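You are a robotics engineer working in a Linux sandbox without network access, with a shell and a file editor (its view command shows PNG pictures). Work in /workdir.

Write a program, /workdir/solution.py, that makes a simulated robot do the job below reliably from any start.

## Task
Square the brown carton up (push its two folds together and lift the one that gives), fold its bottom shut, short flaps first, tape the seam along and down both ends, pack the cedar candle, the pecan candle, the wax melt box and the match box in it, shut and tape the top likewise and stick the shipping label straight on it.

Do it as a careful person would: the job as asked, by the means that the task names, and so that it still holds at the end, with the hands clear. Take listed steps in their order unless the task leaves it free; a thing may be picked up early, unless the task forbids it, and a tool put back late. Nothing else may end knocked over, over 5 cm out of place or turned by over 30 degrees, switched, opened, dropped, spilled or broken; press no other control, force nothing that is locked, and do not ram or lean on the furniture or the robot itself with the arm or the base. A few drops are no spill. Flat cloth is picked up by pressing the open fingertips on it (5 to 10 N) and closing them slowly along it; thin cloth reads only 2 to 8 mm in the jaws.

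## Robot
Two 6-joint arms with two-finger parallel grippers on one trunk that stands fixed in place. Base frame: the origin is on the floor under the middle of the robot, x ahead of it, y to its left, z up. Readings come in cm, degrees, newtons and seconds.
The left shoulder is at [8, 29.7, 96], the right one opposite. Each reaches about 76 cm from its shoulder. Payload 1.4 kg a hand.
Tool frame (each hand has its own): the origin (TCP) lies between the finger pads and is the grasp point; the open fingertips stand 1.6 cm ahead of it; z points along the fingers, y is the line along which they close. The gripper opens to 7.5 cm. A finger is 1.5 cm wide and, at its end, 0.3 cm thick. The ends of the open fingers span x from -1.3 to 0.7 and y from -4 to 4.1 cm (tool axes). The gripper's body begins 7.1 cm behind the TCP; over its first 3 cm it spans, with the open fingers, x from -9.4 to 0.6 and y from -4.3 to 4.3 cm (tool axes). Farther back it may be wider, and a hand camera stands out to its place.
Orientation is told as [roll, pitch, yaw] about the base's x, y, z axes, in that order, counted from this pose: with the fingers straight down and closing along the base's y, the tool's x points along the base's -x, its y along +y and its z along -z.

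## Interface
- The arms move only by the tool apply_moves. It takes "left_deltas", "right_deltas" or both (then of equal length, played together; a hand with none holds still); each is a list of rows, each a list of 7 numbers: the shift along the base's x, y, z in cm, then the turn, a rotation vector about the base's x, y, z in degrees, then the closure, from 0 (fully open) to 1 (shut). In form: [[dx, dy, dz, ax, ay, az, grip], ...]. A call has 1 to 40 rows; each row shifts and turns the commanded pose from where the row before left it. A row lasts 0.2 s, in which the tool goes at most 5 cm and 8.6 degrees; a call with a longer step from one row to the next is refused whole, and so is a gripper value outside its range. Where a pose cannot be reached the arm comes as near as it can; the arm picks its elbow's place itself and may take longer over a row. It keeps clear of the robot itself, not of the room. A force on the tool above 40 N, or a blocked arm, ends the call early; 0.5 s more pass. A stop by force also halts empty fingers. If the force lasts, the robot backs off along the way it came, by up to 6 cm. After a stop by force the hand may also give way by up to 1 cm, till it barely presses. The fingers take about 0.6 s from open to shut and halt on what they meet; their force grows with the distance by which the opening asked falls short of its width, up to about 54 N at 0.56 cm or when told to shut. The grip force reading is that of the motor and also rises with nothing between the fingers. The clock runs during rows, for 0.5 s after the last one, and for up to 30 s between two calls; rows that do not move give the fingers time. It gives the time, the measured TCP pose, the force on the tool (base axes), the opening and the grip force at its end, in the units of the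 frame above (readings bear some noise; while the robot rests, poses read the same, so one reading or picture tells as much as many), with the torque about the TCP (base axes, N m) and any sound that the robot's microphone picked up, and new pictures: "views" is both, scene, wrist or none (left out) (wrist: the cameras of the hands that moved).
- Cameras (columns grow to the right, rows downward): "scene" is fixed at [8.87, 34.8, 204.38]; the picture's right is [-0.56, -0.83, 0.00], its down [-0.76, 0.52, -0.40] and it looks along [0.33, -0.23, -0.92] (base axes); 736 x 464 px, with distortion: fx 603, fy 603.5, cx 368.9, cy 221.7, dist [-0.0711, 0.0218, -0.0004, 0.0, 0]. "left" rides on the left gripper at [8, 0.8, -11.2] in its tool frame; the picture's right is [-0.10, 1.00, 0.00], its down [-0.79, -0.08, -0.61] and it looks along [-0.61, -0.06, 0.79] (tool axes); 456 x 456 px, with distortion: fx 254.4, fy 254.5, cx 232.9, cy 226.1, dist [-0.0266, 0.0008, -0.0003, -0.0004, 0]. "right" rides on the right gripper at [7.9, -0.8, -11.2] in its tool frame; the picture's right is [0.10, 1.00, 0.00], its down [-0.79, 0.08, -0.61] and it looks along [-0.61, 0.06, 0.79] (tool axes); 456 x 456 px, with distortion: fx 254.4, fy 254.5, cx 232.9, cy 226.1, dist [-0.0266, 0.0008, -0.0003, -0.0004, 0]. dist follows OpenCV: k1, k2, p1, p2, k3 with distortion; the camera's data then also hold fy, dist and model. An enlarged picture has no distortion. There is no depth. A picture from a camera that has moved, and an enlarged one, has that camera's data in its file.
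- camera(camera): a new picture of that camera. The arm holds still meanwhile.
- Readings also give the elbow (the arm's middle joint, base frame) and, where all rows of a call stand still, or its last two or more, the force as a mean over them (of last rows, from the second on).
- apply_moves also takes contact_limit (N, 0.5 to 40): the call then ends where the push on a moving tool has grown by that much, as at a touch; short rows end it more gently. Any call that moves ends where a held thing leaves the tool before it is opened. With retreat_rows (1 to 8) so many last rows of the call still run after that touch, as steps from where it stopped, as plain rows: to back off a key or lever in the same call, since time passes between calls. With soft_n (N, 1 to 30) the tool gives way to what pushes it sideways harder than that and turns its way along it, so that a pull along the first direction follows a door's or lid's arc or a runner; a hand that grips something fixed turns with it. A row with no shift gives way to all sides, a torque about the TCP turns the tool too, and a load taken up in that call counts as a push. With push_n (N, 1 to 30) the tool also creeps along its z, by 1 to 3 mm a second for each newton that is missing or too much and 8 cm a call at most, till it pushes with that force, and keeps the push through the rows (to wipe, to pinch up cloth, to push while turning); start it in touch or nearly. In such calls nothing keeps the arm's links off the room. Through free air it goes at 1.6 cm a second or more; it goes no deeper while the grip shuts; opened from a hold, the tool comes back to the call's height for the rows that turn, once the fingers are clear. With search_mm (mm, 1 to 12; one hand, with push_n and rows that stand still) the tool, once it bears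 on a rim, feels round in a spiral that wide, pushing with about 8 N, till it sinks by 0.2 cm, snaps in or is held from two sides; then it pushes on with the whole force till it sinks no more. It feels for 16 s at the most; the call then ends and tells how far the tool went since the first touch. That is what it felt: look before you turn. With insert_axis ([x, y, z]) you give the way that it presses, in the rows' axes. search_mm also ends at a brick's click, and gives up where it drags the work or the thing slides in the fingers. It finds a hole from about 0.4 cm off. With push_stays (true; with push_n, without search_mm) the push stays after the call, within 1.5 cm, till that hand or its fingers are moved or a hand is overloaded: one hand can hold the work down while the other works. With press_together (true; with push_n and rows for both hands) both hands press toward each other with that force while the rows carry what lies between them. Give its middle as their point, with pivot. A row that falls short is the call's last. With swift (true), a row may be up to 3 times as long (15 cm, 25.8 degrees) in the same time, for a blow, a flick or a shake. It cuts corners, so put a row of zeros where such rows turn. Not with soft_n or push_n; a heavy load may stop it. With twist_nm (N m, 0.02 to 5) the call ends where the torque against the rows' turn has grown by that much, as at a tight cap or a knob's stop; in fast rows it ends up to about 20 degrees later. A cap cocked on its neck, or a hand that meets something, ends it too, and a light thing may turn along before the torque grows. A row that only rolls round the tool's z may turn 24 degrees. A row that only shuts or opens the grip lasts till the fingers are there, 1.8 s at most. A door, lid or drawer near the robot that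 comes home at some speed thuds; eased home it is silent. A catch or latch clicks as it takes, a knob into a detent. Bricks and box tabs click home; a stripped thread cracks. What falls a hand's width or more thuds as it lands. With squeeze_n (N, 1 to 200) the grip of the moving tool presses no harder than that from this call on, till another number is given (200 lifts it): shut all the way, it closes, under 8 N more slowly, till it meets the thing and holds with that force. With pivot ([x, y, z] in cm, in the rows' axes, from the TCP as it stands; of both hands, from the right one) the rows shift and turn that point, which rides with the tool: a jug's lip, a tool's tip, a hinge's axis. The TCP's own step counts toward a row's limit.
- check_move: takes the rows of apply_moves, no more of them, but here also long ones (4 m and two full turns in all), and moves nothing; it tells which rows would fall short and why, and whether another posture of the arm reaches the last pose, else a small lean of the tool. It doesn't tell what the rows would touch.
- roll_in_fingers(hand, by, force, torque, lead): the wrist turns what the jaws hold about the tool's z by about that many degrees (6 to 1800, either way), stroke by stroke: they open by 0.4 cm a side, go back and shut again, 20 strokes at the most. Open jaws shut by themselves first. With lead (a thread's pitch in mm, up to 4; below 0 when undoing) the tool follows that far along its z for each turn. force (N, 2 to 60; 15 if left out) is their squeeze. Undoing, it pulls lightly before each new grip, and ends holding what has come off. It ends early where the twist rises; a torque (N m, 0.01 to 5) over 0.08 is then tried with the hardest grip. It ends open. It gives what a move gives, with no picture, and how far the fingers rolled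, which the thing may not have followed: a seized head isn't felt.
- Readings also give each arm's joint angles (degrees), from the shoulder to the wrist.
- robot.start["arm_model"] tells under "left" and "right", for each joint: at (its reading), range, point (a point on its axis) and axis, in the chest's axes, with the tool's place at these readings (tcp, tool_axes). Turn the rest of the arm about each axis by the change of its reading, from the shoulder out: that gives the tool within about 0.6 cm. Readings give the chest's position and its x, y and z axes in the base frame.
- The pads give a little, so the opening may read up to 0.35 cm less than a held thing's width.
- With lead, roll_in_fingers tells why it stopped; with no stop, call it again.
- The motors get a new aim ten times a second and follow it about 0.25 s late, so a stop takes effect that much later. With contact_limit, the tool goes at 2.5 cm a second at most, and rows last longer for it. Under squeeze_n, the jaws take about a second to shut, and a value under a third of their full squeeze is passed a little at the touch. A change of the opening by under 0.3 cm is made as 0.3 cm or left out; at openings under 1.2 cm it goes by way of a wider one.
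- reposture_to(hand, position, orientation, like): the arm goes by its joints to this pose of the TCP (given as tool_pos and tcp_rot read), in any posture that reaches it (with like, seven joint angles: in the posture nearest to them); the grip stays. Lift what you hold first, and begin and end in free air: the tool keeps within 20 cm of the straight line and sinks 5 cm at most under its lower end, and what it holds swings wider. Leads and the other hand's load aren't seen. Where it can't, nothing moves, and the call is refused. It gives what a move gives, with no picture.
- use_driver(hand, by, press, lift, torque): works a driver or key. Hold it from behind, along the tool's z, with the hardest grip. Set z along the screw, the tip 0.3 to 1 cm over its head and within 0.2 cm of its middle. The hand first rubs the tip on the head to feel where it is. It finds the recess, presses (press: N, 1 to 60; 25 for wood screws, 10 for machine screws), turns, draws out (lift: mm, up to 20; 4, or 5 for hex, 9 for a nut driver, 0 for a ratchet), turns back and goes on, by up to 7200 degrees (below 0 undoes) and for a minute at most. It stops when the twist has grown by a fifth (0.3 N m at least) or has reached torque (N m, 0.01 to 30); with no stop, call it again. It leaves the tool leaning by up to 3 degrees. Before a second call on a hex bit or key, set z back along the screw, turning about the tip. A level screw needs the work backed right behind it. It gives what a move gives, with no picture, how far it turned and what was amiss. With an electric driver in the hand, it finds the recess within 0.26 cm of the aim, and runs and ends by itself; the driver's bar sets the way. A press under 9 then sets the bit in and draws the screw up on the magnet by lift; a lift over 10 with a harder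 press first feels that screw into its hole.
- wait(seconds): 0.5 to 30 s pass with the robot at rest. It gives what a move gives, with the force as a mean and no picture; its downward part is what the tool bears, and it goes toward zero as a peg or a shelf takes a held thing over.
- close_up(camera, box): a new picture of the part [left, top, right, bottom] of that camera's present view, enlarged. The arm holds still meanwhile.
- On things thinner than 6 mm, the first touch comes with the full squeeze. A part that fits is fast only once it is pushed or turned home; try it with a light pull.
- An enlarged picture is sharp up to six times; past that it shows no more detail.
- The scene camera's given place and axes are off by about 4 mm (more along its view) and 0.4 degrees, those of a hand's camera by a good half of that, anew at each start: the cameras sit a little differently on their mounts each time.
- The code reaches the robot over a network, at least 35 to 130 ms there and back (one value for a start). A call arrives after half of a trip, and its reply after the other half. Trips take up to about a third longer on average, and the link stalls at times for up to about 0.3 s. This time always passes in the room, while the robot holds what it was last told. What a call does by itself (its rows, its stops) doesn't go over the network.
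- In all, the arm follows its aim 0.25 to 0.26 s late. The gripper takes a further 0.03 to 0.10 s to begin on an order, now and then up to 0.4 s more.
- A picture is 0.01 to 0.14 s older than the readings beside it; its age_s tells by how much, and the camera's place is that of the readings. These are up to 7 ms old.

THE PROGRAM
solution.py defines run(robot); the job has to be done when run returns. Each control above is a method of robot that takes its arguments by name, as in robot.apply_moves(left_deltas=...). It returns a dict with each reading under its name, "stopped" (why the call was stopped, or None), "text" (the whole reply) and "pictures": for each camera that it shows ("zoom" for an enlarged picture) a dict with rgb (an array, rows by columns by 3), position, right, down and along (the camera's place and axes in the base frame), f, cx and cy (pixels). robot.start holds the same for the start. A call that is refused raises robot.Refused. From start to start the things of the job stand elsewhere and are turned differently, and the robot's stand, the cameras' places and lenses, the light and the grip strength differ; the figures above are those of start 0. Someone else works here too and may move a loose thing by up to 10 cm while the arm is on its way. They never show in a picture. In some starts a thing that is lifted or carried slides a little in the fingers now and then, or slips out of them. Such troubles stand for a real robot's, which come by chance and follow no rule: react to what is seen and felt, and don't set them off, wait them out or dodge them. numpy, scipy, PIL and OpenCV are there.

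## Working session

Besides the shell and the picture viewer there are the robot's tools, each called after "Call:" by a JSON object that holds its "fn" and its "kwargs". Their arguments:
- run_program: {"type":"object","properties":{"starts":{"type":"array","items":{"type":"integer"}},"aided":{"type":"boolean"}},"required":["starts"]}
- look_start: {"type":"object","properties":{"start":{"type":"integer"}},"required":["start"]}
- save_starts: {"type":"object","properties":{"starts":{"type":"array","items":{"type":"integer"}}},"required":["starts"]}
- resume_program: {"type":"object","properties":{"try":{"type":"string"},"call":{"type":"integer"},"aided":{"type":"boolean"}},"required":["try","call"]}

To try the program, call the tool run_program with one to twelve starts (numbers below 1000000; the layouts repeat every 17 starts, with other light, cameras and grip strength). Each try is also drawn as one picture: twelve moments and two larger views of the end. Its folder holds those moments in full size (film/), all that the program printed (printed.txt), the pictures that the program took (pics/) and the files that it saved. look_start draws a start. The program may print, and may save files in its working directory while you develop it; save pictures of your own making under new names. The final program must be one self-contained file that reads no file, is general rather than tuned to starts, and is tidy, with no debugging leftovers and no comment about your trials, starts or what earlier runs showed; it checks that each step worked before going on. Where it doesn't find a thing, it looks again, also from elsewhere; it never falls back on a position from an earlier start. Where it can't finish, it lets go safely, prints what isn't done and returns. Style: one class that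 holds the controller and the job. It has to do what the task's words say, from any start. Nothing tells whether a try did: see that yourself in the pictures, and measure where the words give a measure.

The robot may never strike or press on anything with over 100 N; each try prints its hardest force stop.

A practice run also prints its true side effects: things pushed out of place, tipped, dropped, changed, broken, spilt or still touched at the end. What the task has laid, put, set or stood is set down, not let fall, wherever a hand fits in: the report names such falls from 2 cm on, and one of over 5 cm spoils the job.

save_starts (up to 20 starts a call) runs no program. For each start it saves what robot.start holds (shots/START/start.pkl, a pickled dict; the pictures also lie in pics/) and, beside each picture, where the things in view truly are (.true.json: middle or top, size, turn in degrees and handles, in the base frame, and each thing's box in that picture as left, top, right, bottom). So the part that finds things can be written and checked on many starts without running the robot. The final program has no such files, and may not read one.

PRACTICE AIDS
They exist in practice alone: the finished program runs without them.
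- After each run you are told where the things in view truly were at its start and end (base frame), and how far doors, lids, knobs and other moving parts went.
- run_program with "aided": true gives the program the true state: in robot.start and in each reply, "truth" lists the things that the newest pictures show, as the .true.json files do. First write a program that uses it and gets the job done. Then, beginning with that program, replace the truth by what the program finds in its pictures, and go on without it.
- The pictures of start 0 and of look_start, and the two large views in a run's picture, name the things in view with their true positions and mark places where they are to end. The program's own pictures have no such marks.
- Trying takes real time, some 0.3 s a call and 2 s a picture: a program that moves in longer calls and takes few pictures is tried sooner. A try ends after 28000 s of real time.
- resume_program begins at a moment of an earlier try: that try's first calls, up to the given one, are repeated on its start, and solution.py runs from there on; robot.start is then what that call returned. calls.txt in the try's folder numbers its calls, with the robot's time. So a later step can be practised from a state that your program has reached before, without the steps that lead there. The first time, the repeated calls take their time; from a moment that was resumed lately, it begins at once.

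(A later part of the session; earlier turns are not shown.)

Call:
{"fn": "run_program", "kwargs": {"starts": [4,1,20,24], "aided": true}}

```text
start 4: the program ran to its end; ended at 214 s after 123 calls; force stops 0; side effects: none; picture: runs/074_start4/film.png
truly, at the start (base frame, cm): cedar candle middle [57.5, 39.5, 78.3], turned -90.0 degrees; brown carton inside top [44.7, 12.0, 83.6], turned -99.0 degrees; pecan candle middle [49.7, 30.5, 78.3], turned -90.0 degrees; wax melt box middle [57.7, 30.5, 77.8], turned -90.0 degrees; match box middle [49.5, 39.6, 77.5], turned -90.0 degrees; shipping label middle [48.6, -24.2, 83.5], turned -85.0 degrees; brown carton back bottom flap middle [38.1, -1.6, 77.1], turned to 0.0 degrees (shut 90.0, open 0.0); brown carton back wall middle [46.7, -3.0, 77.1], turned to 178.0 degrees (shut 90.0, open 0.0); brown carton front bottom flap middle [40.4, 12.7, 76.2], turned to 0.0 degrees (shut 90.0, open 0.0); brown carton left bottom flap middle [41.3, 15.8, 76.8], turned to 0.0 degrees (shut 90.0, open 0.0); brown carton left wall middle [49.6, 14.5, 76.8], turned to 2.0 degrees (shut 90.0, open 0.0); brown carton back top flap middle [55.4, -4.4, 77.1], turned to 0.0 degrees (shut 90.0, open 0.0); red tape gun middle [47.0, 54.2, 78.9], turned 1.0 degrees; label feeder middle [51.2, -24.0, 79.7], turned -85.0 degrees; teal t-shirt middle [44.1, 73.9, 79.1], its own corners (two of the hem, then the upper outer ends) [[40.9, 72.8, 76.9], [43.5, 72.1, 76.1], [49.9, 65.3, 76.1], [41.4, 83.9, 76.2]], the middle of its top edge [48.5, 75.6, 76.2], 21% lying open; brown carton front top flap middle [57.7, 9.9, 76.2], turned to 0.0 degrees (shut 90.0, open 0.0)
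truly, at the end (base frame, cm): brown carton middle [49.3, 13.9, 76.2], turned -99.0 degrees; cedar candle middle [57.5, 39.5, 78.3], turned -90.0 degrees; brown carton inside top [44.9, 14.7, 83.6], turned -99.0 degrees; pecan candle middle [49.6, 30.7, 78.3], turned -91.0 degrees; wax melt box middle [57.7, 30.5, 77.8], turned -90.0 degrees; match box middle [49.5, 39.6, 77.5], turned -90.0 degrees; shipping label middle [48.6, -24.2, 83.5], turned -85.0 degrees; brown carton back wall middle [46.9, -0.4, 77.1], turned to 178.0 degrees (shut 90.0, open 0.0); brown carton left wall middle [49.8, 17.1, 76.8], turned to 2.0 degrees (shut 90.0, open 0.0); brown carton back bottom flap middle [38.2, 1.1, 77.1], turned to 0.0 degrees (shut 90.0, open 0.0); order tray middle [53.5, 35.0, 76.6], turned -90.0 degrees; brown carton left bottom flap middle [41.6, 18.5, 76.8], turned to -0.0 degrees (shut 90.0, open 0.0); brown carton back top flap middle [55.5, -1.8, 77.1], turned to -0.0 degrees (shut 90.0, open 0.0); brown carton left top flap middle [58.1, 15.8, 76.8], turned to -0.0 degrees (shut 90.0, open 0.0); brown carton front bottom flap middle [40.6, 15.4, 76.2], turned to 0.0 degrees (shut 90.0, open 0.0); brown carton front top flap middle [57.9, 12.5, 76.2], turned to 0.1 degrees (shut 90.0, open 0.0)
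truly, parts that move: brown carton back bottom flap turns from 90 (shut) to 0 (open) degrees: 0 at the start, 0 to 0 on the way, 0 at the end; brown carton back wall turns from 90 (shut) to 0 (open) degrees: 178 at the start, 160.6 to 178 on the way, 178 at the end; brown carton front bottom flap turns from 90 (shut) to 0 (open) degrees: 0 at the start, 0 to 0 on the way, 0 at the end; brown carton left bottom flap turns from 90 (shut) to 0 (open) degrees: 0 at the start, 0 to 0 on the way, -0 at the end; brown carton left wall turns from 90 (shut) to 0 (open) degrees: 2 at the start, 2 to 19.4 on the way, 2 at the end; brown carton back top flap turns from 90 (shut) to 0 (open) degrees: 0 at the start, 0 to 0 on the way, -0 at the end; brown carton front top flap turns from 90 (shut) to 0 (open) degrees: 0 at the start, 0 to 0.1 on the way, 0.1 at the end; brown carton left top flap turns from 90 (shut) to 0 (open) degrees: 0 at the start, 0 to 0 on the way, -0 at the end
0 2.5 [10, 30] fl[0.3 0.1] |F8 z0.1 s35.1 w2.0 |F9 z1.4 s35.0 w2.0 |F15 z1.6 s34.4 w2.0 |F14 z4.2 s34.3 w2.0 |F19 z4.5 s33.9 w2.1 |F19 z6.2 s33.9 w2.1 |F20 z4.5 s33.4 w19.4
12 2.5 [10, 20] fl[0.4 0.0] |F7 z0.1 s35.0 w2.4 |F8 z1.6 s34.8 w7.8 |F14 z2.0 s34.3 w9.0
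-12 0 [0, 10] fl[0.5 -0.1] |F6 z0.1 s35.3 w2.0 |F6 z1.0 s35.2 w5.1 |F12 z1.4 s34.7 w6.7 |F11 z3.8 s34.4 w16.5
left {'right'} 2.9 [0.0 0.0 0.0] [0.4 0.3 1.1] [0.2 0.2 0.7]
right set() 0.9 [0.7 0.7 2.5] [0.4 0.0 -0.8] [1.3 1.1 1.5]
s1=31/68 s2=40/86 real 488

start 1: the program ran to its end; ended at 227 s after 146 calls; force stops 0; side effects: order tray was pushed out of place; picture: runs/074_start1/film.png
truly, at the start (base frame, cm): brown carton middle [36.5, 2.2, 76.2], turned -90.0 degrees; cedar candle middle [47.5, 29.5, 78.3], turned -90.0 degrees; brown carton inside top [32.0, 2.2, 83.6], turned -90.0 degrees; pecan candle middle [39.7, 20.5, 78.3], turned -90.0 degrees; wax melt box middle [47.7, 20.5, 77.8], turned -90.0 degrees; match box middle [39.5, 29.6, 77.5], turned -90.0 degrees; shipping label middle [40.9, -34.5, 83.5], turned -90.0 degrees; brown carton back wall middle [36.5, -12.3, 77.1], turned to 178.0 degrees (shut 90.0, open 0.0); brown carton back bottom flap middle [27.7, -12.3, 77.1], turned to 0.0 degrees (shut 90.0, open 0.0); brown carton back top flap middle [45.3, -12.3, 77.1], turned to 0.0 degrees (shut 90.0, open 0.0); order tray middle [43.5, 25.0, 76.6], turned -90.0 degrees; brown carton front bottom flap middle [27.7, 2.2, 76.2], turned to 0.0 degrees (shut 90.0, open 0.0); brown carton left bottom flap middle [28.1, 5.5, 76.8], turned to 0.0 degrees (shut 90.0, open 0.0); brown carton left wall middle [36.5, 5.5, 76.8], turned to 2.0 degrees (shut 90.0, open 0.0); brown carton front top flap middle [45.3, 2.2, 76.2], turned to 0.0 degrees (shut 90.0, open 0.0); brown carton left top flap middle [44.9, 5.5, 76.8], turned to 0.0 degrees (shut 90.0, open 0.0)
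truly, at the end (base frame, cm): brown carton middle [38.3, 10.8, 76.2], turned -94.0 degrees; cedar candle middle [50.3, 34.3, 78.3], turned -94.0 degrees; brown carton inside top [33.8, 11.1, 83.6], turned -94.0 degrees; pecan candle middle [41.8, 25.9, 78.3], turned -94.0 degrees; wax melt box middle [49.8, 25.3, 77.8], turned -94.0 degrees; match box middle [42.3, 34.9, 77.5], turned -94.0 degrees; shipping label middle [40.9, -34.5, 83.5], turned -90.0 degrees; brown carton back wall middle [37.2, -3.6, 77.1], turned to 178.0 degrees (shut 90.0, open 0.0); brown carton left bottom flap middle [30.2, 14.7, 76.8], turned to 0.0 degrees (shut 90.0, open 0.0); brown carton left wall middle [38.5, 14.1, 76.8], turned to 2.0 degrees (shut 90.0, open 0.0); brown carton back bottom flap middle [28.5, -3.0, 77.1], turned to 0.1 degrees (shut 90.0, open 0.0); brown carton front bottom flap middle [29.6, 11.5, 76.2], turned to 0.0 degrees (shut 90.0, open 0.0); brown carton back top flap middle [46.0, -4.3, 77.1], turned to 0.1 degrees (shut 90.0, open 0.0); brown carton left top flap middle [46.9, 13.4, 76.8], turned to 0.1 degrees (shut 90.0, open 0.0); brown carton front top flap middle [47.0, 10.2, 76.2], turned to 0.0 degrees (shut 90.0, open 0.0); order tray middle [46.0, 30.3, 76.6], turned -94.0 degrees
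truly, parts that move: brown carton back wall turns from 90 (shut) to 0 (open) degrees: 178 at the start, 178 to 178 on the way, 178 at the end; brown carton back bottom flap turns from 90 (shut) to 0 (open) degrees: 0 at the start, 0 to 0.1 on the way, 0.1 at the end; brown carton back top flap turns from 90 (shut) to 0 (open) degrees: 0 at the start, 0 to 0.1 on the way, 0.1 at the end; brown carton front bottom flap turns from 90 (shut) to 0 (open) degrees: 0 at the start, 0 to 0 on the way, 0 at the end; brown carton left bottom flap turns from 90 (shut) to 0 (open) degrees: 0 at the start, 0 to 0 on the way, 0 at the end; brown carton left wall turns from 90 (shut) to 0 (open) degrees: 2 at the start, 2 to 2 on the way, 2 at the end; brown carton front top flap turns from 90 (shut) to 0 (open) degrees: 0 at the start, 0 to 0 on the way, 0 at the end; brown carton left top flap turns from 90 (shut) to 0 (open) degrees: 0 at the start, 0 to 0.1 on the way, 0.1 at the end
0 -2.5 [20, 10] fl[-0.2 -0.2] |F7 z-0.0 s35.5 w2.0 |F10 z2.1 s35.4 w2.0 |F12 z2.3 s35.0 w2.0 |F13 z4.8 s35.0 w2.0 |F20 z5.0 s34.7 w2.0 |F18 z6.8 s34.7 w2.0 |F21 z3.9 s34.6 w2.0 |F21 z5.7 s34.5 w2.0
12 -2.5 [10, 10] fl[0.5 -0.2]
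-12 -2.5 [20, 10] fl[0.5 -0.2] |F7 z0.1 s35.3 w2.0 |F0 z1.9 s30.3 w2.0
left {'right'} 2.6 [0.1 0.0 0.1] [0.5 0.2 0.3] [0.4 0.2 0.5]
right set() 0.8 [0.0 0.0 0.0] [0.2 0.4 0.7] [0.1 0.3 0.9]
#21:arm would meet the robot's bod #23:arm would meet the robot's bod #25:arm would meet the robot's bod [#25 Run the right hand is held up on its way] s1=59/100 s2=68/118 real 494

start 20: the program ran to its end; ended at 220 s after 137 calls; force stops 0; side effects: none; picture: runs/074_start20/film.png
truly, at the start (base frame, cm): cedar candle middle [62.6, 40.3, 78.3], turned -90.0 degrees; brown carton inside top [42.9, 11.1, 83.6], turned -95.0 degrees; pecan candle middle [54.7, 31.4, 78.3], turned -90.0 degrees; wax melt box middle [62.7, 31.3, 77.8], turned -90.0 degrees; match box middle [54.6, 40.5, 77.5], turned -90.0 degrees; shipping label middle [53.7, -23.6, 83.5], turned -103.0 degrees; brown carton back bottom flap middle [37.3, -3.0, 77.1], turned to 0.0 degrees (shut 90.0, open 0.0); brown carton back wall middle [46.1, -3.8, 77.1], turned to 178.0 degrees (shut 90.0, open 0.0); brown carton front bottom flap middle [38.6, 11.4, 76.2], turned to 0.0 degrees (shut 90.0, open 0.0); brown carton left bottom flap middle [39.3, 14.7, 76.8], turned to 0.0 degrees (shut 90.0, open 0.0); brown carton back top flap middle [54.8, -4.5, 77.1], turned to 0.0 degrees (shut 90.0, open 0.0); brown carton left wall middle [47.6, 13.9, 76.8], turned to 2.0 degrees (shut 90.0, open 0.0); brown carton front top flap middle [56.1, 9.9, 76.2], turned to 0.0 degrees (shut 90.0, open 0.0); label feeder middle [56.2, -24.1, 79.7], turned -103.0 degrees; brown carton left top flap middle [56.0, 13.2, 76.8], turned to 0.0 degrees (shut 90.0, open 0.0); teal t-shirt middle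 [49.1, 73.9, 79.1], its own corners (two of the hem, then the upper outer ends) [[45.9, 72.8, 76.9], [48.5, 72.1, 76.1], [54.9, 65.3, 76.1], [46.4, 83.9, 76.2]], the middle of its top edge [53.5, 75.6, 76.2], 21% lying open
truly, at the end (base frame, cm): brown carton middle [47.9, 13.5, 76.2], turned -95.0 degrees; cedar candle middle [62.6, 40.3, 78.3], turned -90.0 degrees; brown carton inside top [43.4, 13.8, 83.6], turned -95.0 degrees; pecan candle middle [54.7, 31.4, 78.3], turned -90.0 degrees; wax melt box middle [62.7, 31.3, 77.8], turned -90.0 degrees; match box middle [54.6, 40.5, 77.5], turned -90.0 degrees; shipping label middle [53.7, -23.6, 83.5], turned -103.0 degrees; brown carton back wall middle [46.7, -1.0, 77.3], turned to 177.3 degrees (shut 90.0, open 0.0); brown carton left wall middle [48.1, 16.7, 76.9], turned to 2.7 degrees (shut 90.0, open 0.0); brown carton back bottom flap middle [37.9, -0.2, 77.3], turned to 0.1 degrees (shut 90.0, open 0.0); brown carton left bottom flap middle [39.8, 17.4, 76.9], turned to -0.1 degrees (shut 90.0, open 0.0); brown carton back top flap middle [55.4, -1.7, 77.3], turned to 0.1 degrees (shut 90.0, open 0.0); brown carton front bottom flap middle [39.1, 14.2, 76.2], turned to 0.6 degrees (shut 90.0, open 0.0); brown carton left top flap middle [56.5, 16.0, 76.9], turned to 0.0 degrees (shut 90.0, open 0.0); brown carton front top flap middle [56.6, 12.7, 76.2], turned to 0.0 degrees (shut 90.0, open 0.0); order tray middle [58.5, 35.9, 76.6], turned -90.0 degrees
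truly, parts that move: brown carton back bottom flap turns from 90 (shut) to 0 (open) degrees: 0 at the start, 0 to 0.1 on the way, 0.1 at the end; brown carton back wall turns from 90 (shut) to 0 (open) degrees: 178 at the start, 154.6 to 178 on the way, 177.3 at the end; brown carton front bottom flap turns from 90 (shut) to 0 (open) degrees: 0 at the start, 0 to 1.3 on the way, 0.6 at the end; brown carton left bottom flap turns from 90 (shut) to 0 (open) degrees: 0 at the start, -0.1 to 0 on the way, -0.1 at the end; brown carton back top flap turns from 90 (shut) to 0 (open) degrees: 0 at the start, 0 to 0.1 on the way, 0.1 at the end; brown carton left wall turns from 90 (shut) to 0 (open) degrees: 2 at the start, 2 to 25.4 on the way, 2.7 at the end; brown carton front top flap turns from 90 (shut) to 0 (open) degrees: 0 at the start, 0 to 0.1 on the way, 0 at the end; brown carton left top flap turns from 90 (shut) to 0 (open) degrees: 0 at the start, 0 to 0 on the way, 0 at the end
0 0 [30, 30] fl[0.4 0.3] |F8 z0.1 s35.4 w2.0 |F8 z1.4 s35.2 w2.0 |F14 z1.7 s34.7 w2.0 |F14 z4.2 s34.7 w2.0 |F18 z4.7 s34.2 w2.0 |F18 z6.2 s34.2 w2.0 |F19 z4.0 s34.2 w2.0 |F23 z5.3 s33.9 w2.0
12 -2.5 [20, 30] fl[0.3 0.2] |F6 z0.2 s35.3 w2.0 |F8 z1.8 s35.2 w2.0 |F16 z2.0 s34.7 w2.0 |F13 z4.9 s34.8 w2.0 |F17 z5.1 s34.4 w2.0 |F18 z6.9 s34.4 w2.0 |F18 z4.2 s34.3 w2.0 |F23 z6.1 s34.1 w2.0
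-12 -2.5 [30, 20] fl[0.4 0.1] |F6 z0.1 s35.6 w2.0 |F9 z1.3 s35.5 w2.0 |F14 z1.6 s35.0 w2.0 |F13 z4.1 s34.9 w2.0 |F19 z4.5 s34.5 w2.0 |F18 z6.2 s34.5 w2.1 |F20 z5.7 s33.7 w25.4
left {'right'} 2.6 [0.0 -0.1 0.0] [0.3 0.0 0.7] [0.2 0.0 0.8]
right set() 0.8 [-0.3 -0.2 -0.7] [0.1 0.2 0.5] [0.7 0.7 1.5]
s1=31/61 s2=40/80 real 497

start 24: the program ran to its end; ended at 208 s after 128 calls; force stops 0; side effects: none; picture: runs/074_start24/film.png
truly, at the start (base frame, cm): brown carton middle [38.0, 6.0, 76.2], turned -72.0 degrees; cedar candle middle [52.5, 34.5, 78.3], turned -90.0 degrees; brown carton inside top [33.8, 4.7, 83.6], turned -72.0 degrees; pecan candle middle [44.7, 25.5, 78.3], turned -90.0 degrees; wax melt box middle [52.7, 25.5, 77.8], turned -90.0 degrees; match box middle [44.5, 34.6, 77.5], turned -90.0 degrees; shipping label middle [40.5, -33.5, 83.5], turned -77.0 degrees; brown carton back bottom flap middle [34.2, -10.4, 77.1], turned to 0.0 degrees (shut 90.0, open 0.0); brown carton front bottom flap middle [29.7, 3.3, 76.2], turned to 0.0 degrees (shut 90.0, open 0.0); brown carton left bottom flap middle [29.1, 6.6, 76.8], turned to 0.0 degrees (shut 90.0, open 0.0); brown carton back wall middle [42.5, -7.8, 77.1], turned to 178.0 degrees (shut 90.0, open 0.0); brown carton left wall middle [37.0, 9.1, 76.8], turned to 2.0 degrees (shut 90.0, open 0.0); teal t-shirt middle [39.1, 68.9, 79.1], its own corners (two of the hem, then the upper outer ends) [[35.9, 67.8, 76.9], [38.5, 67.1, 76.1], [44.9, 60.3, 76.1], [36.4, 78.9, 76.2]], the middle of its top edge [43.5, 70.6, 76.2], 21% lying open; brown carton back top flap middle [50.8, -5.1, 77.1], turned to 0.0 degrees (shut 90.0, open 0.0); brown carton front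 top flap middle [46.4, 8.7, 76.2], turned to 0.0 degrees (shut 90.0, open 0.0); brown carton left top flap middle [45.0, 11.7, 76.8], turned to 0.0 degrees (shut 90.0, open 0.0)
truly, at the end (base frame, cm): brown carton middle [37.3, 8.3, 76.2], turned -72.0 degrees; cedar candle middle [52.7, 35.6, 78.3], turned -92.0 degrees; brown carton inside top [33.0, 7.0, 83.6], turned -72.0 degrees; pecan candle middle [44.5, 26.9, 78.3], turned -92.0 degrees; wax melt box middle [52.5, 26.6, 77.8], turned -93.0 degrees; match box middle [44.7, 36.0, 77.5], turned -92.0 degrees; shipping label middle [40.5, -33.5, 83.5], turned -77.0 degrees; brown carton back wall middle [41.7, -5.5, 77.1], turned to 178.0 degrees (shut 90.0, open 0.0); brown carton left wall middle [36.3, 11.4, 76.8], turned to 2.0 degrees (shut 90.0, open 0.0); brown carton left top flap middle [44.2, 14.0, 76.8], turned to -0.0 degrees (shut 90.0, open 0.0); brown carton back bottom flap middle [33.4, -8.2, 77.1], turned to 0.0 degrees (shut 90.0, open 0.0); brown carton back top flap middle [50.1, -2.8, 77.1], turned to -0.0 degrees (shut 90.0, open 0.0); brown carton left bottom flap middle [28.3, 8.9, 76.8], turned to 0.0 degrees (shut 90.0, open 0.0); brown carton front bottom flap middle [28.9, 5.6, 76.2], turned to 0.1 degrees (shut 90.0, open 0.0); brown carton front top flap middle [45.6, 11.0, 76.2], turned to 0.1 degrees (shut 90.0, open 0.0); order tray middle [48.5, 31.3, 76.6], turned -93.0 degrees
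truly, parts that move: brown carton back bottom flap turns from 90 (shut) to 0 (open) degrees: 0 at the start, 0 to 0 on the way, 0 at the end; brown carton front bottom flap turns from 90 (shut) to 0 (open) degrees: 0 at the start, 0 to 0.1 on the way, 0.1 at the end; brown carton left bottom flap turns from 90 (shut) to 0 (open) degrees: 0 at the start, 0 to 0 on the way, 0 at the end; brown carton back wall turns from 90 (shut) to 0 (open) degrees: 178 at the start, 162.9 to 178 on the way, 178 at the end; brown carton left wall turns from 90 (shut) to 0 (open) degrees: 2 at the start, 2 to 17.1 on the way, 2 at the end; brown carton back top flap turns from 90 (shut) to 0 (open) degrees: 0 at the start, 0 to 0 on the way, -0 at the end; brown carton front top flap turns from 90 (shut) to 0 (open) degrees: 0 at the start, 0 to 0.1 on the way, 0.1 at the end; brown carton left top flap turns from 90 (shut) to 0 (open) degrees: 0 at the start, 0 to 0 on the way, -0 at the end
0 0 [10, 10] fl[0.3 0.1] |F10 z-0.0 s35.8 w2.0 |F9 z1.3 s35.7 w2.0 |F15 z1.5 s35.3 w2.0 |F16 z3.7 s35.3 w2.0 |F21 z4.2 s34.9 w2.0 |F20 z5.7 s35.0 w2.0 |F19 z3.6 s34.7 w16.6
12 2.5 [20, 10] fl[0.3 0.1] |F11 z0.0 s35.7 w2.3 |F11 z0.8 s35.5 w5.2 |F16 z1.2 s35.2 w6.7 |F16 z3.8 s34.9 w17.1
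-12 2.5 [20, 10] fl[0.3 0.1] |F10 z0.0 s36.0 w2.0 |F9 z0.8 s35.9 w4.8 |F15 z1.3 s35.5 w6.9 |F15 z3.8 s35.2 w16.7
left {'right'} 2.8 [0.1 0.0 0.1] [0.3 0.0 0.5] [0.3 0.0 0.6]
right set() 0.8 [-0.1 0.1 0.0] [0.1 0.2 0.8] [0.2 0.2 1.0]
s1=31/65 s2=40/82 real 449
```

```bash
cd /workdir && ls && wc -l src/*.py && for i in $(seq 0 16); do echo "== $i: $(grep -c . /tmp/d$i.txt) $(grep -ci 'could not\|warn\|robot' /tmp/d$i.txt)"; tail -n 2 /tmp/d$i.txt | cut -c1-200; done
```

```text
dev
pics
runs
shots
solution.py
src
start0
   158 src/dev.py
   489 src/p0_geom.py
   334 src/p0_vis.py
   229 src/p1_ctl.py
   262 src/p2_see.py
   150 src/p3_open.py
    89 src/p4_turn.py
    90 src/p5_fold.py
   221 src/p6_gun.py
   192 src/p7_pack.py
   148 src/p8_job.py
  2362 total
== 0: 16 0
s1=0/0 s2=2/0 s3=21/0 s4=92/0 s5=178/0 s6=217/0 s7=233/0 s8=248/0 s9=263/0 s10=335/0 s11=405/0 s12=418/0 s13=438/0 s14=458/0 real 241
8:r:carton back=-0.4 r:carton right=-0.4 l:table=-1.5 r:table=-1.3 l:tray=0.5 | 9:l:table=-4.2 r:table=-1.6 r:carton back=-0.0 r:carton right=-0.4 | 10:l:table=-4.1 r:table=-1.5 r:carton back=-0.4 r:c
== 1: 22 3
s1=0/0 s2=2/0 s3=21/0 s4=94/0 [#146 Run no free way for the left hand] [#169 Run no free way for the left hand] s5=231/0 s6=274/0 s7=290/0 s8=306/0 s9=322/0 s10=395/0 s11=471/0 s12=485/0 s13=506/0 s14
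8:r:carton back=-0.4 r:carton right=-0.4 l:table=-1.4 r:table=-1.3 l:tray=0.2 l:item pecan candle=-0.0 | 9:l:table=-3.3 l:item pecan candle=-0.4 l:tray=0.1 r:table=-1.4 r:carton back=-0.1 r:carton rig
== 2: 16 0
s1=0/0 s2=2/0 s3=21/0 s4=92/0 s5=176/0 s6=218/0 s7=233/0 s8=248/0 s9=263/0 s10=336/0 s11=407/0 s12=420/0 s13=439/0 s14=459/0 real 183
8:r:carton back=-0.4 r:carton right=-0.5 l:table=-1.3 l:item pecan candle=-0.9 l:tray=0.0 r:table=-1.4 r:feeder=0.5 | 9:l:table=-4.7 l:item pecan candle=-2.6 l:tray=-1.6 r:table=-1.7 r:carton back=-0.
== 3: 16 0
s1=0/0 s2=2/0 s3=19/0 s4=91/0 s5=175/0 s6=215/0 s7=230/0 s8=246/0 s9=261/0 s10=333/0 s11=404/0 s12=417/0 s13=436/0 s14=456/0 real 191
6:r:carton back=-0.4 r:carton right=-0.5 l:table=-1.5 r:table=-1.4 | 7:l:table=-4.4 r:table=-1.7 r:carton back=-0.3 r:carton right=-0.5 l:item pecan candle=0.4 | 8:l:table=-4.3 r:table=-1.5 r:carton b
== 4: 0 0
== 5: 0 0
== 6:  
== 7:  
== 8:  
== 9:  
== 10:  
== 11:  
== 12:  
== 13:  
== 14:  
== 15:  
== 16:  grep: /tmp/d6.txt: No such file or directory
grep: /tmp/d6.txt: No such file or directory
tail: cannot open '/tmp/d6.txt' for reading: No such file or directory
grep: /tmp/d7.txt: No such file or directory
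grep: /tmp/d7.txt: No such file or directory
tail: cannot open '/tmp/d7.txt' for reading: No such file or directory
grep: /tmp/d8.txt: No such file or directory
grep: /tmp/d8.txt: No such file or directory
tail: cannot open '/tmp/d8.txt' for reading: No such file or directory
grep: /tmp/d9.txt: No such file or directory
grep: /tmp/d9.txt: No such file or directory
tail: cannot open '/tmp/d9.txt' for reading: No such file or directory
grep: /tmp/d10.txt: No such file or directory
grep: /tmp/d10.txt: No such file or directory
tail: cannot open '/tmp/d10.txt' for reading: No such file or directory
grep: /tmp/d11.txt: No such file or directory
grep: /tmp/d11.txt: No such file or directory
tail: cannot open '/tmp/d11.txt' for reading: No such file or directory
grep: /tmp/d12.txt: No such file or directory
grep: /tmp/d12.txt: No such file or directory
tail: cannot open '/tmp/d12.txt' for reading: No such file or directory
grep: /tmp/d13.txt: No such file or directory
grep: /tmp/d13.txt: No such file or directory
tail: cannot open '/tmp/d13.txt' for reading: No such file or directory
grep: /tmp/d14.txt: No such file or directory
grep: /tmp/d14.txt: No such file or directory
tail: cannot open '/tmp/d14.txt' for reading: No such file or directory
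grep: /tmp/d15.txt: No such file or directory
grep: /tmp/d15.txt: No such file or directory
tail: cannot open '/tmp/d15.txt' for reading: No such file or directory
grep: /tmp/d16.txt: No such file or directory
grep: /tmp/d16.txt: No such file or directory
tail: cannot open '/tmp/d16.txt' for reading: No such file or directory
```

```bash
cd /workdir && cat src/p1_ctl.py
```

```text
class Packer:
    """The controller of the two arms, and the job."""

    def __init__(self, robot):
        self.robot = robot
        self.reply = robot.start
        self.errors = {hand: 0 * ARM_ERRORS for hand in SIDE}
        self.scene, self.scene_fix = robot.start['pictures']['scene'], np.eye(4)
        self.aim = {hand: self.read(hand) for hand in SIDE}
        self.sent, self.unsure = dict(self.aim), set()
        self.lenses = {hand: moved_picture(robot.start['pictures'][hand], inverse(self.read(hand))) for hand in SIDE}
        self.weight = {hand: NO_WEIGHT for hand in SIDE}
        self.closure = {hand: 1. if self.reply[hand + '_finger_force'] > 3 else 1 - self.gap(hand) / 7.5
                        for hand in SIDE}
        self.load = {hand: NO_LOAD for hand in SIDE}
        self.world = {'robot': (pose((5.5, 0, 75.3)), vec(13.5, 42.5, 15)),
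                      'mast': (pose((-4, 0, 150)), vec(7, 7, 62)),
                      'table': (pose((70, 0, TABLE - 20)), vec(50, 120, 20))}
        self.carton, self.folds, self.angle = None, {}, FLAT
        self.items, self.packed, self.strips = {}, {}, set()
        self.packing = self.gun = self.gun_home = self.label = self.label_roll = None
        self.held = self.grip = self.lost_at = None
        self.random = np.random.default_rng(0)

    # ---- readings

    def call(self, name, **arguments):
        reply = getattr(self.robot, name)(**arguments)
        if 'left_tool_pos' in reply:
            self.reply = reply
        return reply

    def read(self, hand):
        turn = Rotation.from_euler('xyz', self.reply[hand + '_tcp_rot'], degrees=True).as_matrix()
        return pose(self.reply[hand + '_tool_pos'], turn @ DOWN)

    def measured(self, hand):
        return true_pose(hand, self.read(hand), self.errors[hand])

    def joints(self, hand, M, give=0.):
        errors = self.errors[hand]
        return solve_joints(hand, M)[0], solve_joints(hand, inverse(base_error(hand, errors)) @ M, errors[:6], give)[1]

    def lag(self, hand, point=FINGERTIP):
        """How far this point of the tool has come to rest short of its aim."""
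        return apply(self.aim[hand], point) - apply(self.measured(hand), point)

    def tip(self, hand):
        return apply(self.measured(hand), FINGERTIP)

    def gap(self, hand):
        return self.reply[hand + '_finger_gap']

    def force(self, hand):
        return np.array(self.reply[hand + '_wrist_force'], float)

    def place_carton(self, K, folds=None, angle=None):
        """Notes the carton's pose, and such of its flaps' angles and its walls' angle as have changed."""
        self.carton, self.folds, self.angle = K, {**self.folds, **(folds or {})}, angle or self.angle
        self.world.update(carton_plates(K, self.folds, self.angle))

    def place_item(self, name, M):
        self.items[name], self.world['item ' + name] = M, (M, ITEMS[name][2] / 2)

    # ---- moving

    def bearing(self, hand, M):
        """The command that brings the hand to M, given the arm's errors and the weight of what it holds."""
        weight, centre = self.weight[hand]
        return read_pose(hand, loaded(hand, M, weight * Z, apply(M, centre)) if weight else M, self.errors[hand])

    def follow(self, paths, gaps=None, step=2.5, turn=6., hold=1, **options):
        """Takes the hands through their waypoints in step with each other. False if the robot stopped short."""
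        for hand, gap in (gaps or {}).items():
            self.closure[hand] = float(np.clip(1 - gap / 7.5, 0, 1))
        paths = {hand: [self.aim[hand], *paths.get(hand, [self.aim[hand]])] for hand in {**paths, **(gaps or {})}}
        rows = in_step(paths, step, turn)
        self.aim.update({hand: poses[-1] for hand, poses in rows.items()})
        rows = {hand: [self.sent[hand]] + [self.bearing(hand, M) for M in poses[1:]] for hand, poses in rows.items()}
        rows = in_step(rows, min(1.5 * step, 4.9), min(1.5 * turn, 8.5))
        rows = {hand: poses + poses[-1:] * hold for hand, poses in rows.items()}
        for first in range(0, max(map(len, rows.values())) - 1, 40):
            part = {hand: poses[first:first + 41] for hand, poses in rows.items()}
            deltas = {hand + '_deltas': [np.r_[B[:3, 3] - A[:3, 3], rotvec(B[:3, :3] @ A[:3, :3].T),
                                               self.closure[hand]].tolist() for A, B in zip(poses, poses[1:])]
                      for hand, poses in part.items()}
            reply = self.call('apply_moves', **deltas, **options)
            short = {key.split()[0]: int(re.search(r'\d+', text).group()) for key, text in reply.items() if 'out of reach' in key}
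            for hand, poses in part.items():
                self.sent[hand] = self.read(hand) if reply['stopped'] else poses[min(short.values(), default=-1) - (hand in short)]
                if reply['stopped'] or short:
                    self.aim[hand] = self.measured(hand)
                    self.unsure.add(hand)
            self.check_hold()
            if reply['stopped'] or short:
                return False
        return True

    def settle(self, hand):
        """After a call that ended early the commanded pose is known only roughly: sets it anew, in free air."""
        if hand in self.unsure:
            M = self.sent[hand]
            turn = Rotation.from_matrix(M[:3, :3] @ DOWN).as_euler('xyz', degrees=True)
            with contextlib.suppress(self.robot.Refused):
                if not self.call('reposture_to', hand=hand, position=M[:3, 3].tolist(), orientation=turn.tolist())['stopped']:
                    self.unsure.remove(hand)
        return True

    def check_hold(self):
        name = self.held
        if name and self.gap('left') < (ITEMS[name][2][1] if name in ITEMS else HANDLE_WIDTH) - 1.2 and not self.dry:
            self.let_go()
            self.lost_at = np.r_[self.tip('left')[:2], TRAY]
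            raise RuntimeError(f'the {name} slipped out of the fingers')

    def let_go(self):
        self.held, self.load['left'], self.weight['left'] = None, NO_LOAD, NO_WEIGHT

    def move(self, hand, *poses, gap=None, **options):
        return self.follow({hand: poses or [self.aim[hand]]}, None if gap is None else {hand: gap}, **options)

    def reach(self, hand, M, step=1.):
        """Takes the hand to M, leading it by what it trails."""
        self.move(hand, shifted(M, self.lag(hand).clip(-.8, .8)), step=step)
        for _ in range(2):
            off = apply(M, FINGERTIP) - self.tip(hand)
            if np.linalg.norm(off) > .2:
                self.move(hand, shifted(self.aim[hand], off.clip(-.7, .7)), step=step)

    def balls(self, hand, q, gap=None):
        gap = self.gap(hand) if gap is None else gap
        return arm_balls(hand, q, np.vstack([hand_balls(hand, gap), self.load[hand]]))

    def clearances(self, hand, q, gap=None, skip=()):
        """For each of these joint angles: how near the arm comes to each known thing, and to the other arm."""
        balls = self.balls(hand, q, gap)
        near = [box_gap(balls, box) for name, box in self.world.items() if not name.startswith(tuple(skip))]
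        if 'arm' not in skip:
            other = OTHER[hand]
            near.append(arm_gap(balls, self.balls(other, solve_joints(other, self.aim[other])[0])))
        return np.stack(near, -1)

    def clear_of(self, points, skip=('table', 'carton')):
        """How near these points, or balls, come to the other things."""
        balls = np.c_[points, 0 * points[:, 0]][:, :4]
        return min(box_gap(balls, box) for name, box in self.world.items() if not name.startswith(skip))

    def room(self, hand, poses, gap=None, skip=('arm',)):
        """The least room along a path in cm, where four degrees from a joint's limit count as one."""
        q, margin = self.joints(hand, densified(poses))
        leap = np.abs(np.diff(q, axis=0)).max(initial=0)
        return min(margin.min() / 4, margin.min() - 3, (60 - leap) / 4, self.clearances(hand, q, gap, skip).min())

    def rooms(self, hand, paths, gap, skip=(), touched=None, give=0):
        """For many paths of equal length: the least room along each, and the arm's balls at each of their poses.

        Touched lists a box for each pose, which only the fingers may meet. Give: degrees that the wrist needs to press.
        """
        q, margin = self.joints(hand, np.asarray(paths), give)
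        balls = self.balls(hand, q, gap)
        room = np.minimum(margin.min(1), 70 - np.abs(np.diff(q, axis=1)).max((1, 2), initial=0)) / 4
        room = np.minimum(room, self.joints(hand, np.asarray(paths))[1].min(1) - 3)
        live = room > -2
        for name, box in self.world.items():
            if not name.startswith(tuple(skip)):
                room[live] = np.minimum(room[live], box_gap(balls[live], box).min(1, initial=9))
        for k, box in enumerate(touched or ()):
            room[live] = np.minimum(room[live], .8 + box_gap(balls[live, k, TIP_BALLS:], box))
        return room, balls

    def way_out(self, hand, M, gap, skip=()):
        """The pose in free air to which a short straight way leads from M, away from all that is near."""
        ways = np.array([*(unit(vec(*v)) for v in itertools.product((-1, 0, 1), (-1, 0, 1), (0, 1)) if any(v)), -M[:3, 2]])
        lengths = np.array([0, .7, 1.5, 2.5, 4, 6, 8.5])
        poses = np.array([[shifted(M, way * length) for length in lengths] for way in ways])
        q, margin = self.joints(hand, poses)
        near = np.minimum(self.clearances(hand, q, gap, skip), FREE_AIR)
        loss = (np.minimum(near[:, :1], 1.5) - near).clip(0).max(-1) + (min(3, margin[0, 0]) - margin).clip(0)
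        score = near.min(-1) - 3 * np.maximum.accumulate(loss, axis=1) - .06 * lengths
        return poses[np.unravel_index(score.argmax(), score.shape)]

    def plan(self, hand, first, last, gap, skip):
        """Tool poses that lead from the first to the last clear of everything, by way of random waypoints if need be."""
        start, end = solve_joints(hand, np.array([first, last]))[0]
        ends = self.clearances(hand, np.array([start, end]), gap, skip)
        weight = vec(3, 3, 2, 1.3, 1.3, .8)
        for wanted, spread, count in ((3, 0, 0), (3, 15, 1), (3, 30, 1), (2.5, 25, 2), (1.5, 35, 2), (1, 40, 3)):
            middles = np.linspace(start, end, count + 2)[1:-1]
            vias = middles + self.random.normal(size=(120 if count else 1, count, 6)) * spread * 1.5 / weight
            routes = [np.vstack([start, np.clip(via, JOINT_LOW + 8, JOINT_HIGH - 8), end]) for via in vias]
            for route in sorted(routes, key=lambda r: np.linalg.norm(np.diff(r, axis=0) * weight, axis=1).sum()):
                q = np.vstack([np.linspace(a, b, 2 + int(np.linalg.norm((b - a) * weight) / 6))[1:]
                               for a, b in zip(route, route[1:])])
                gone = np.linalg.norm((q[:, None] - (start, end)) * weight, axis=-1)
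                least = np.minimum(wanted, (ends - .3 + .02 * gone[..., None]).min(1))
                if all((self.clearances(hand, q[part], gap, skip) >= least[part]).all()
                       for part in (slice(2, None, 5), slice(None))):
                    return list(arm_frames(hand, q)[0])
        raise RuntimeError(f'no free way for the {hand} hand')

    def travel(self, hand, goal, gap=None, skip=()):
        """Takes the hand out into free air, through it, and in to the goal."""
        if self.joints(hand, goal)[1] < 0:
            raise RuntimeError(f'the {hand} hand cannot reach its next place')
        widest = max(self.gap(hand), gap or 0)
        for _ in range(3):
            first, last = self.way_out(hand, self.aim[hand], self.gap(hand), skip), self.way_out(hand, goal, widest, skip)
            way, kept = self.plan(hand, first, last, widest, skip), [first]
            for here, after in zip(way, way[1:]):
                if steps_between(kept[-1], after, 4, 8) > 1:
                    kept.append(here)
            if ((np.allclose(first, self.aim[hand]) or self.move(hand, first, step=1.5, hold=0)) and self.settle(hand)
                    and self.move(hand, *kept[1:], last, gap=gap, step=4, turn=8)
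                    and (np.allclose(last, goal) or self.move(hand, goal, step=1.5))):
                return
        raise RuntimeError(f'the {hand} hand is held up on its way')

    def park(self, hand, target=None):
        """Takes the hand out of the other one's way, to where the arm hides little of the target from the scene camera."""
        target = vec(45, 0, TABLE + 5) if target is None else target
        places = [(swing, out, z) for swing in (20, 40, 60, 80, 100) for out, z in ((22, 101), (30, 104))]
        poses = np.array([pose(arm_base(hand) * (1, 1, 0) + rot(Z, SIDE[hand] * swing) @ (out, 0, z), leaning(SIDE[hand] * swing, 20))
                          for swing, out, z in places])
        points = grid(pose(target), np.linspace(-15, 15, 7), np.linspace(-20, 20, 9))
        hides = [hidden(self.scene['position'], points, balls + (0, 0, 0, 1)).mean()
                 for balls in self.balls(hand, solve_joints(hand, poses)[0])]
        goal = poses[np.argmin(np.array(hides) + np.linspace(0, .06, len(poses)))]
        if np.linalg.norm(self.aim[hand][:3, 3] - goal[:3, 3]) > 2:
            self.travel(hand, goal)
```

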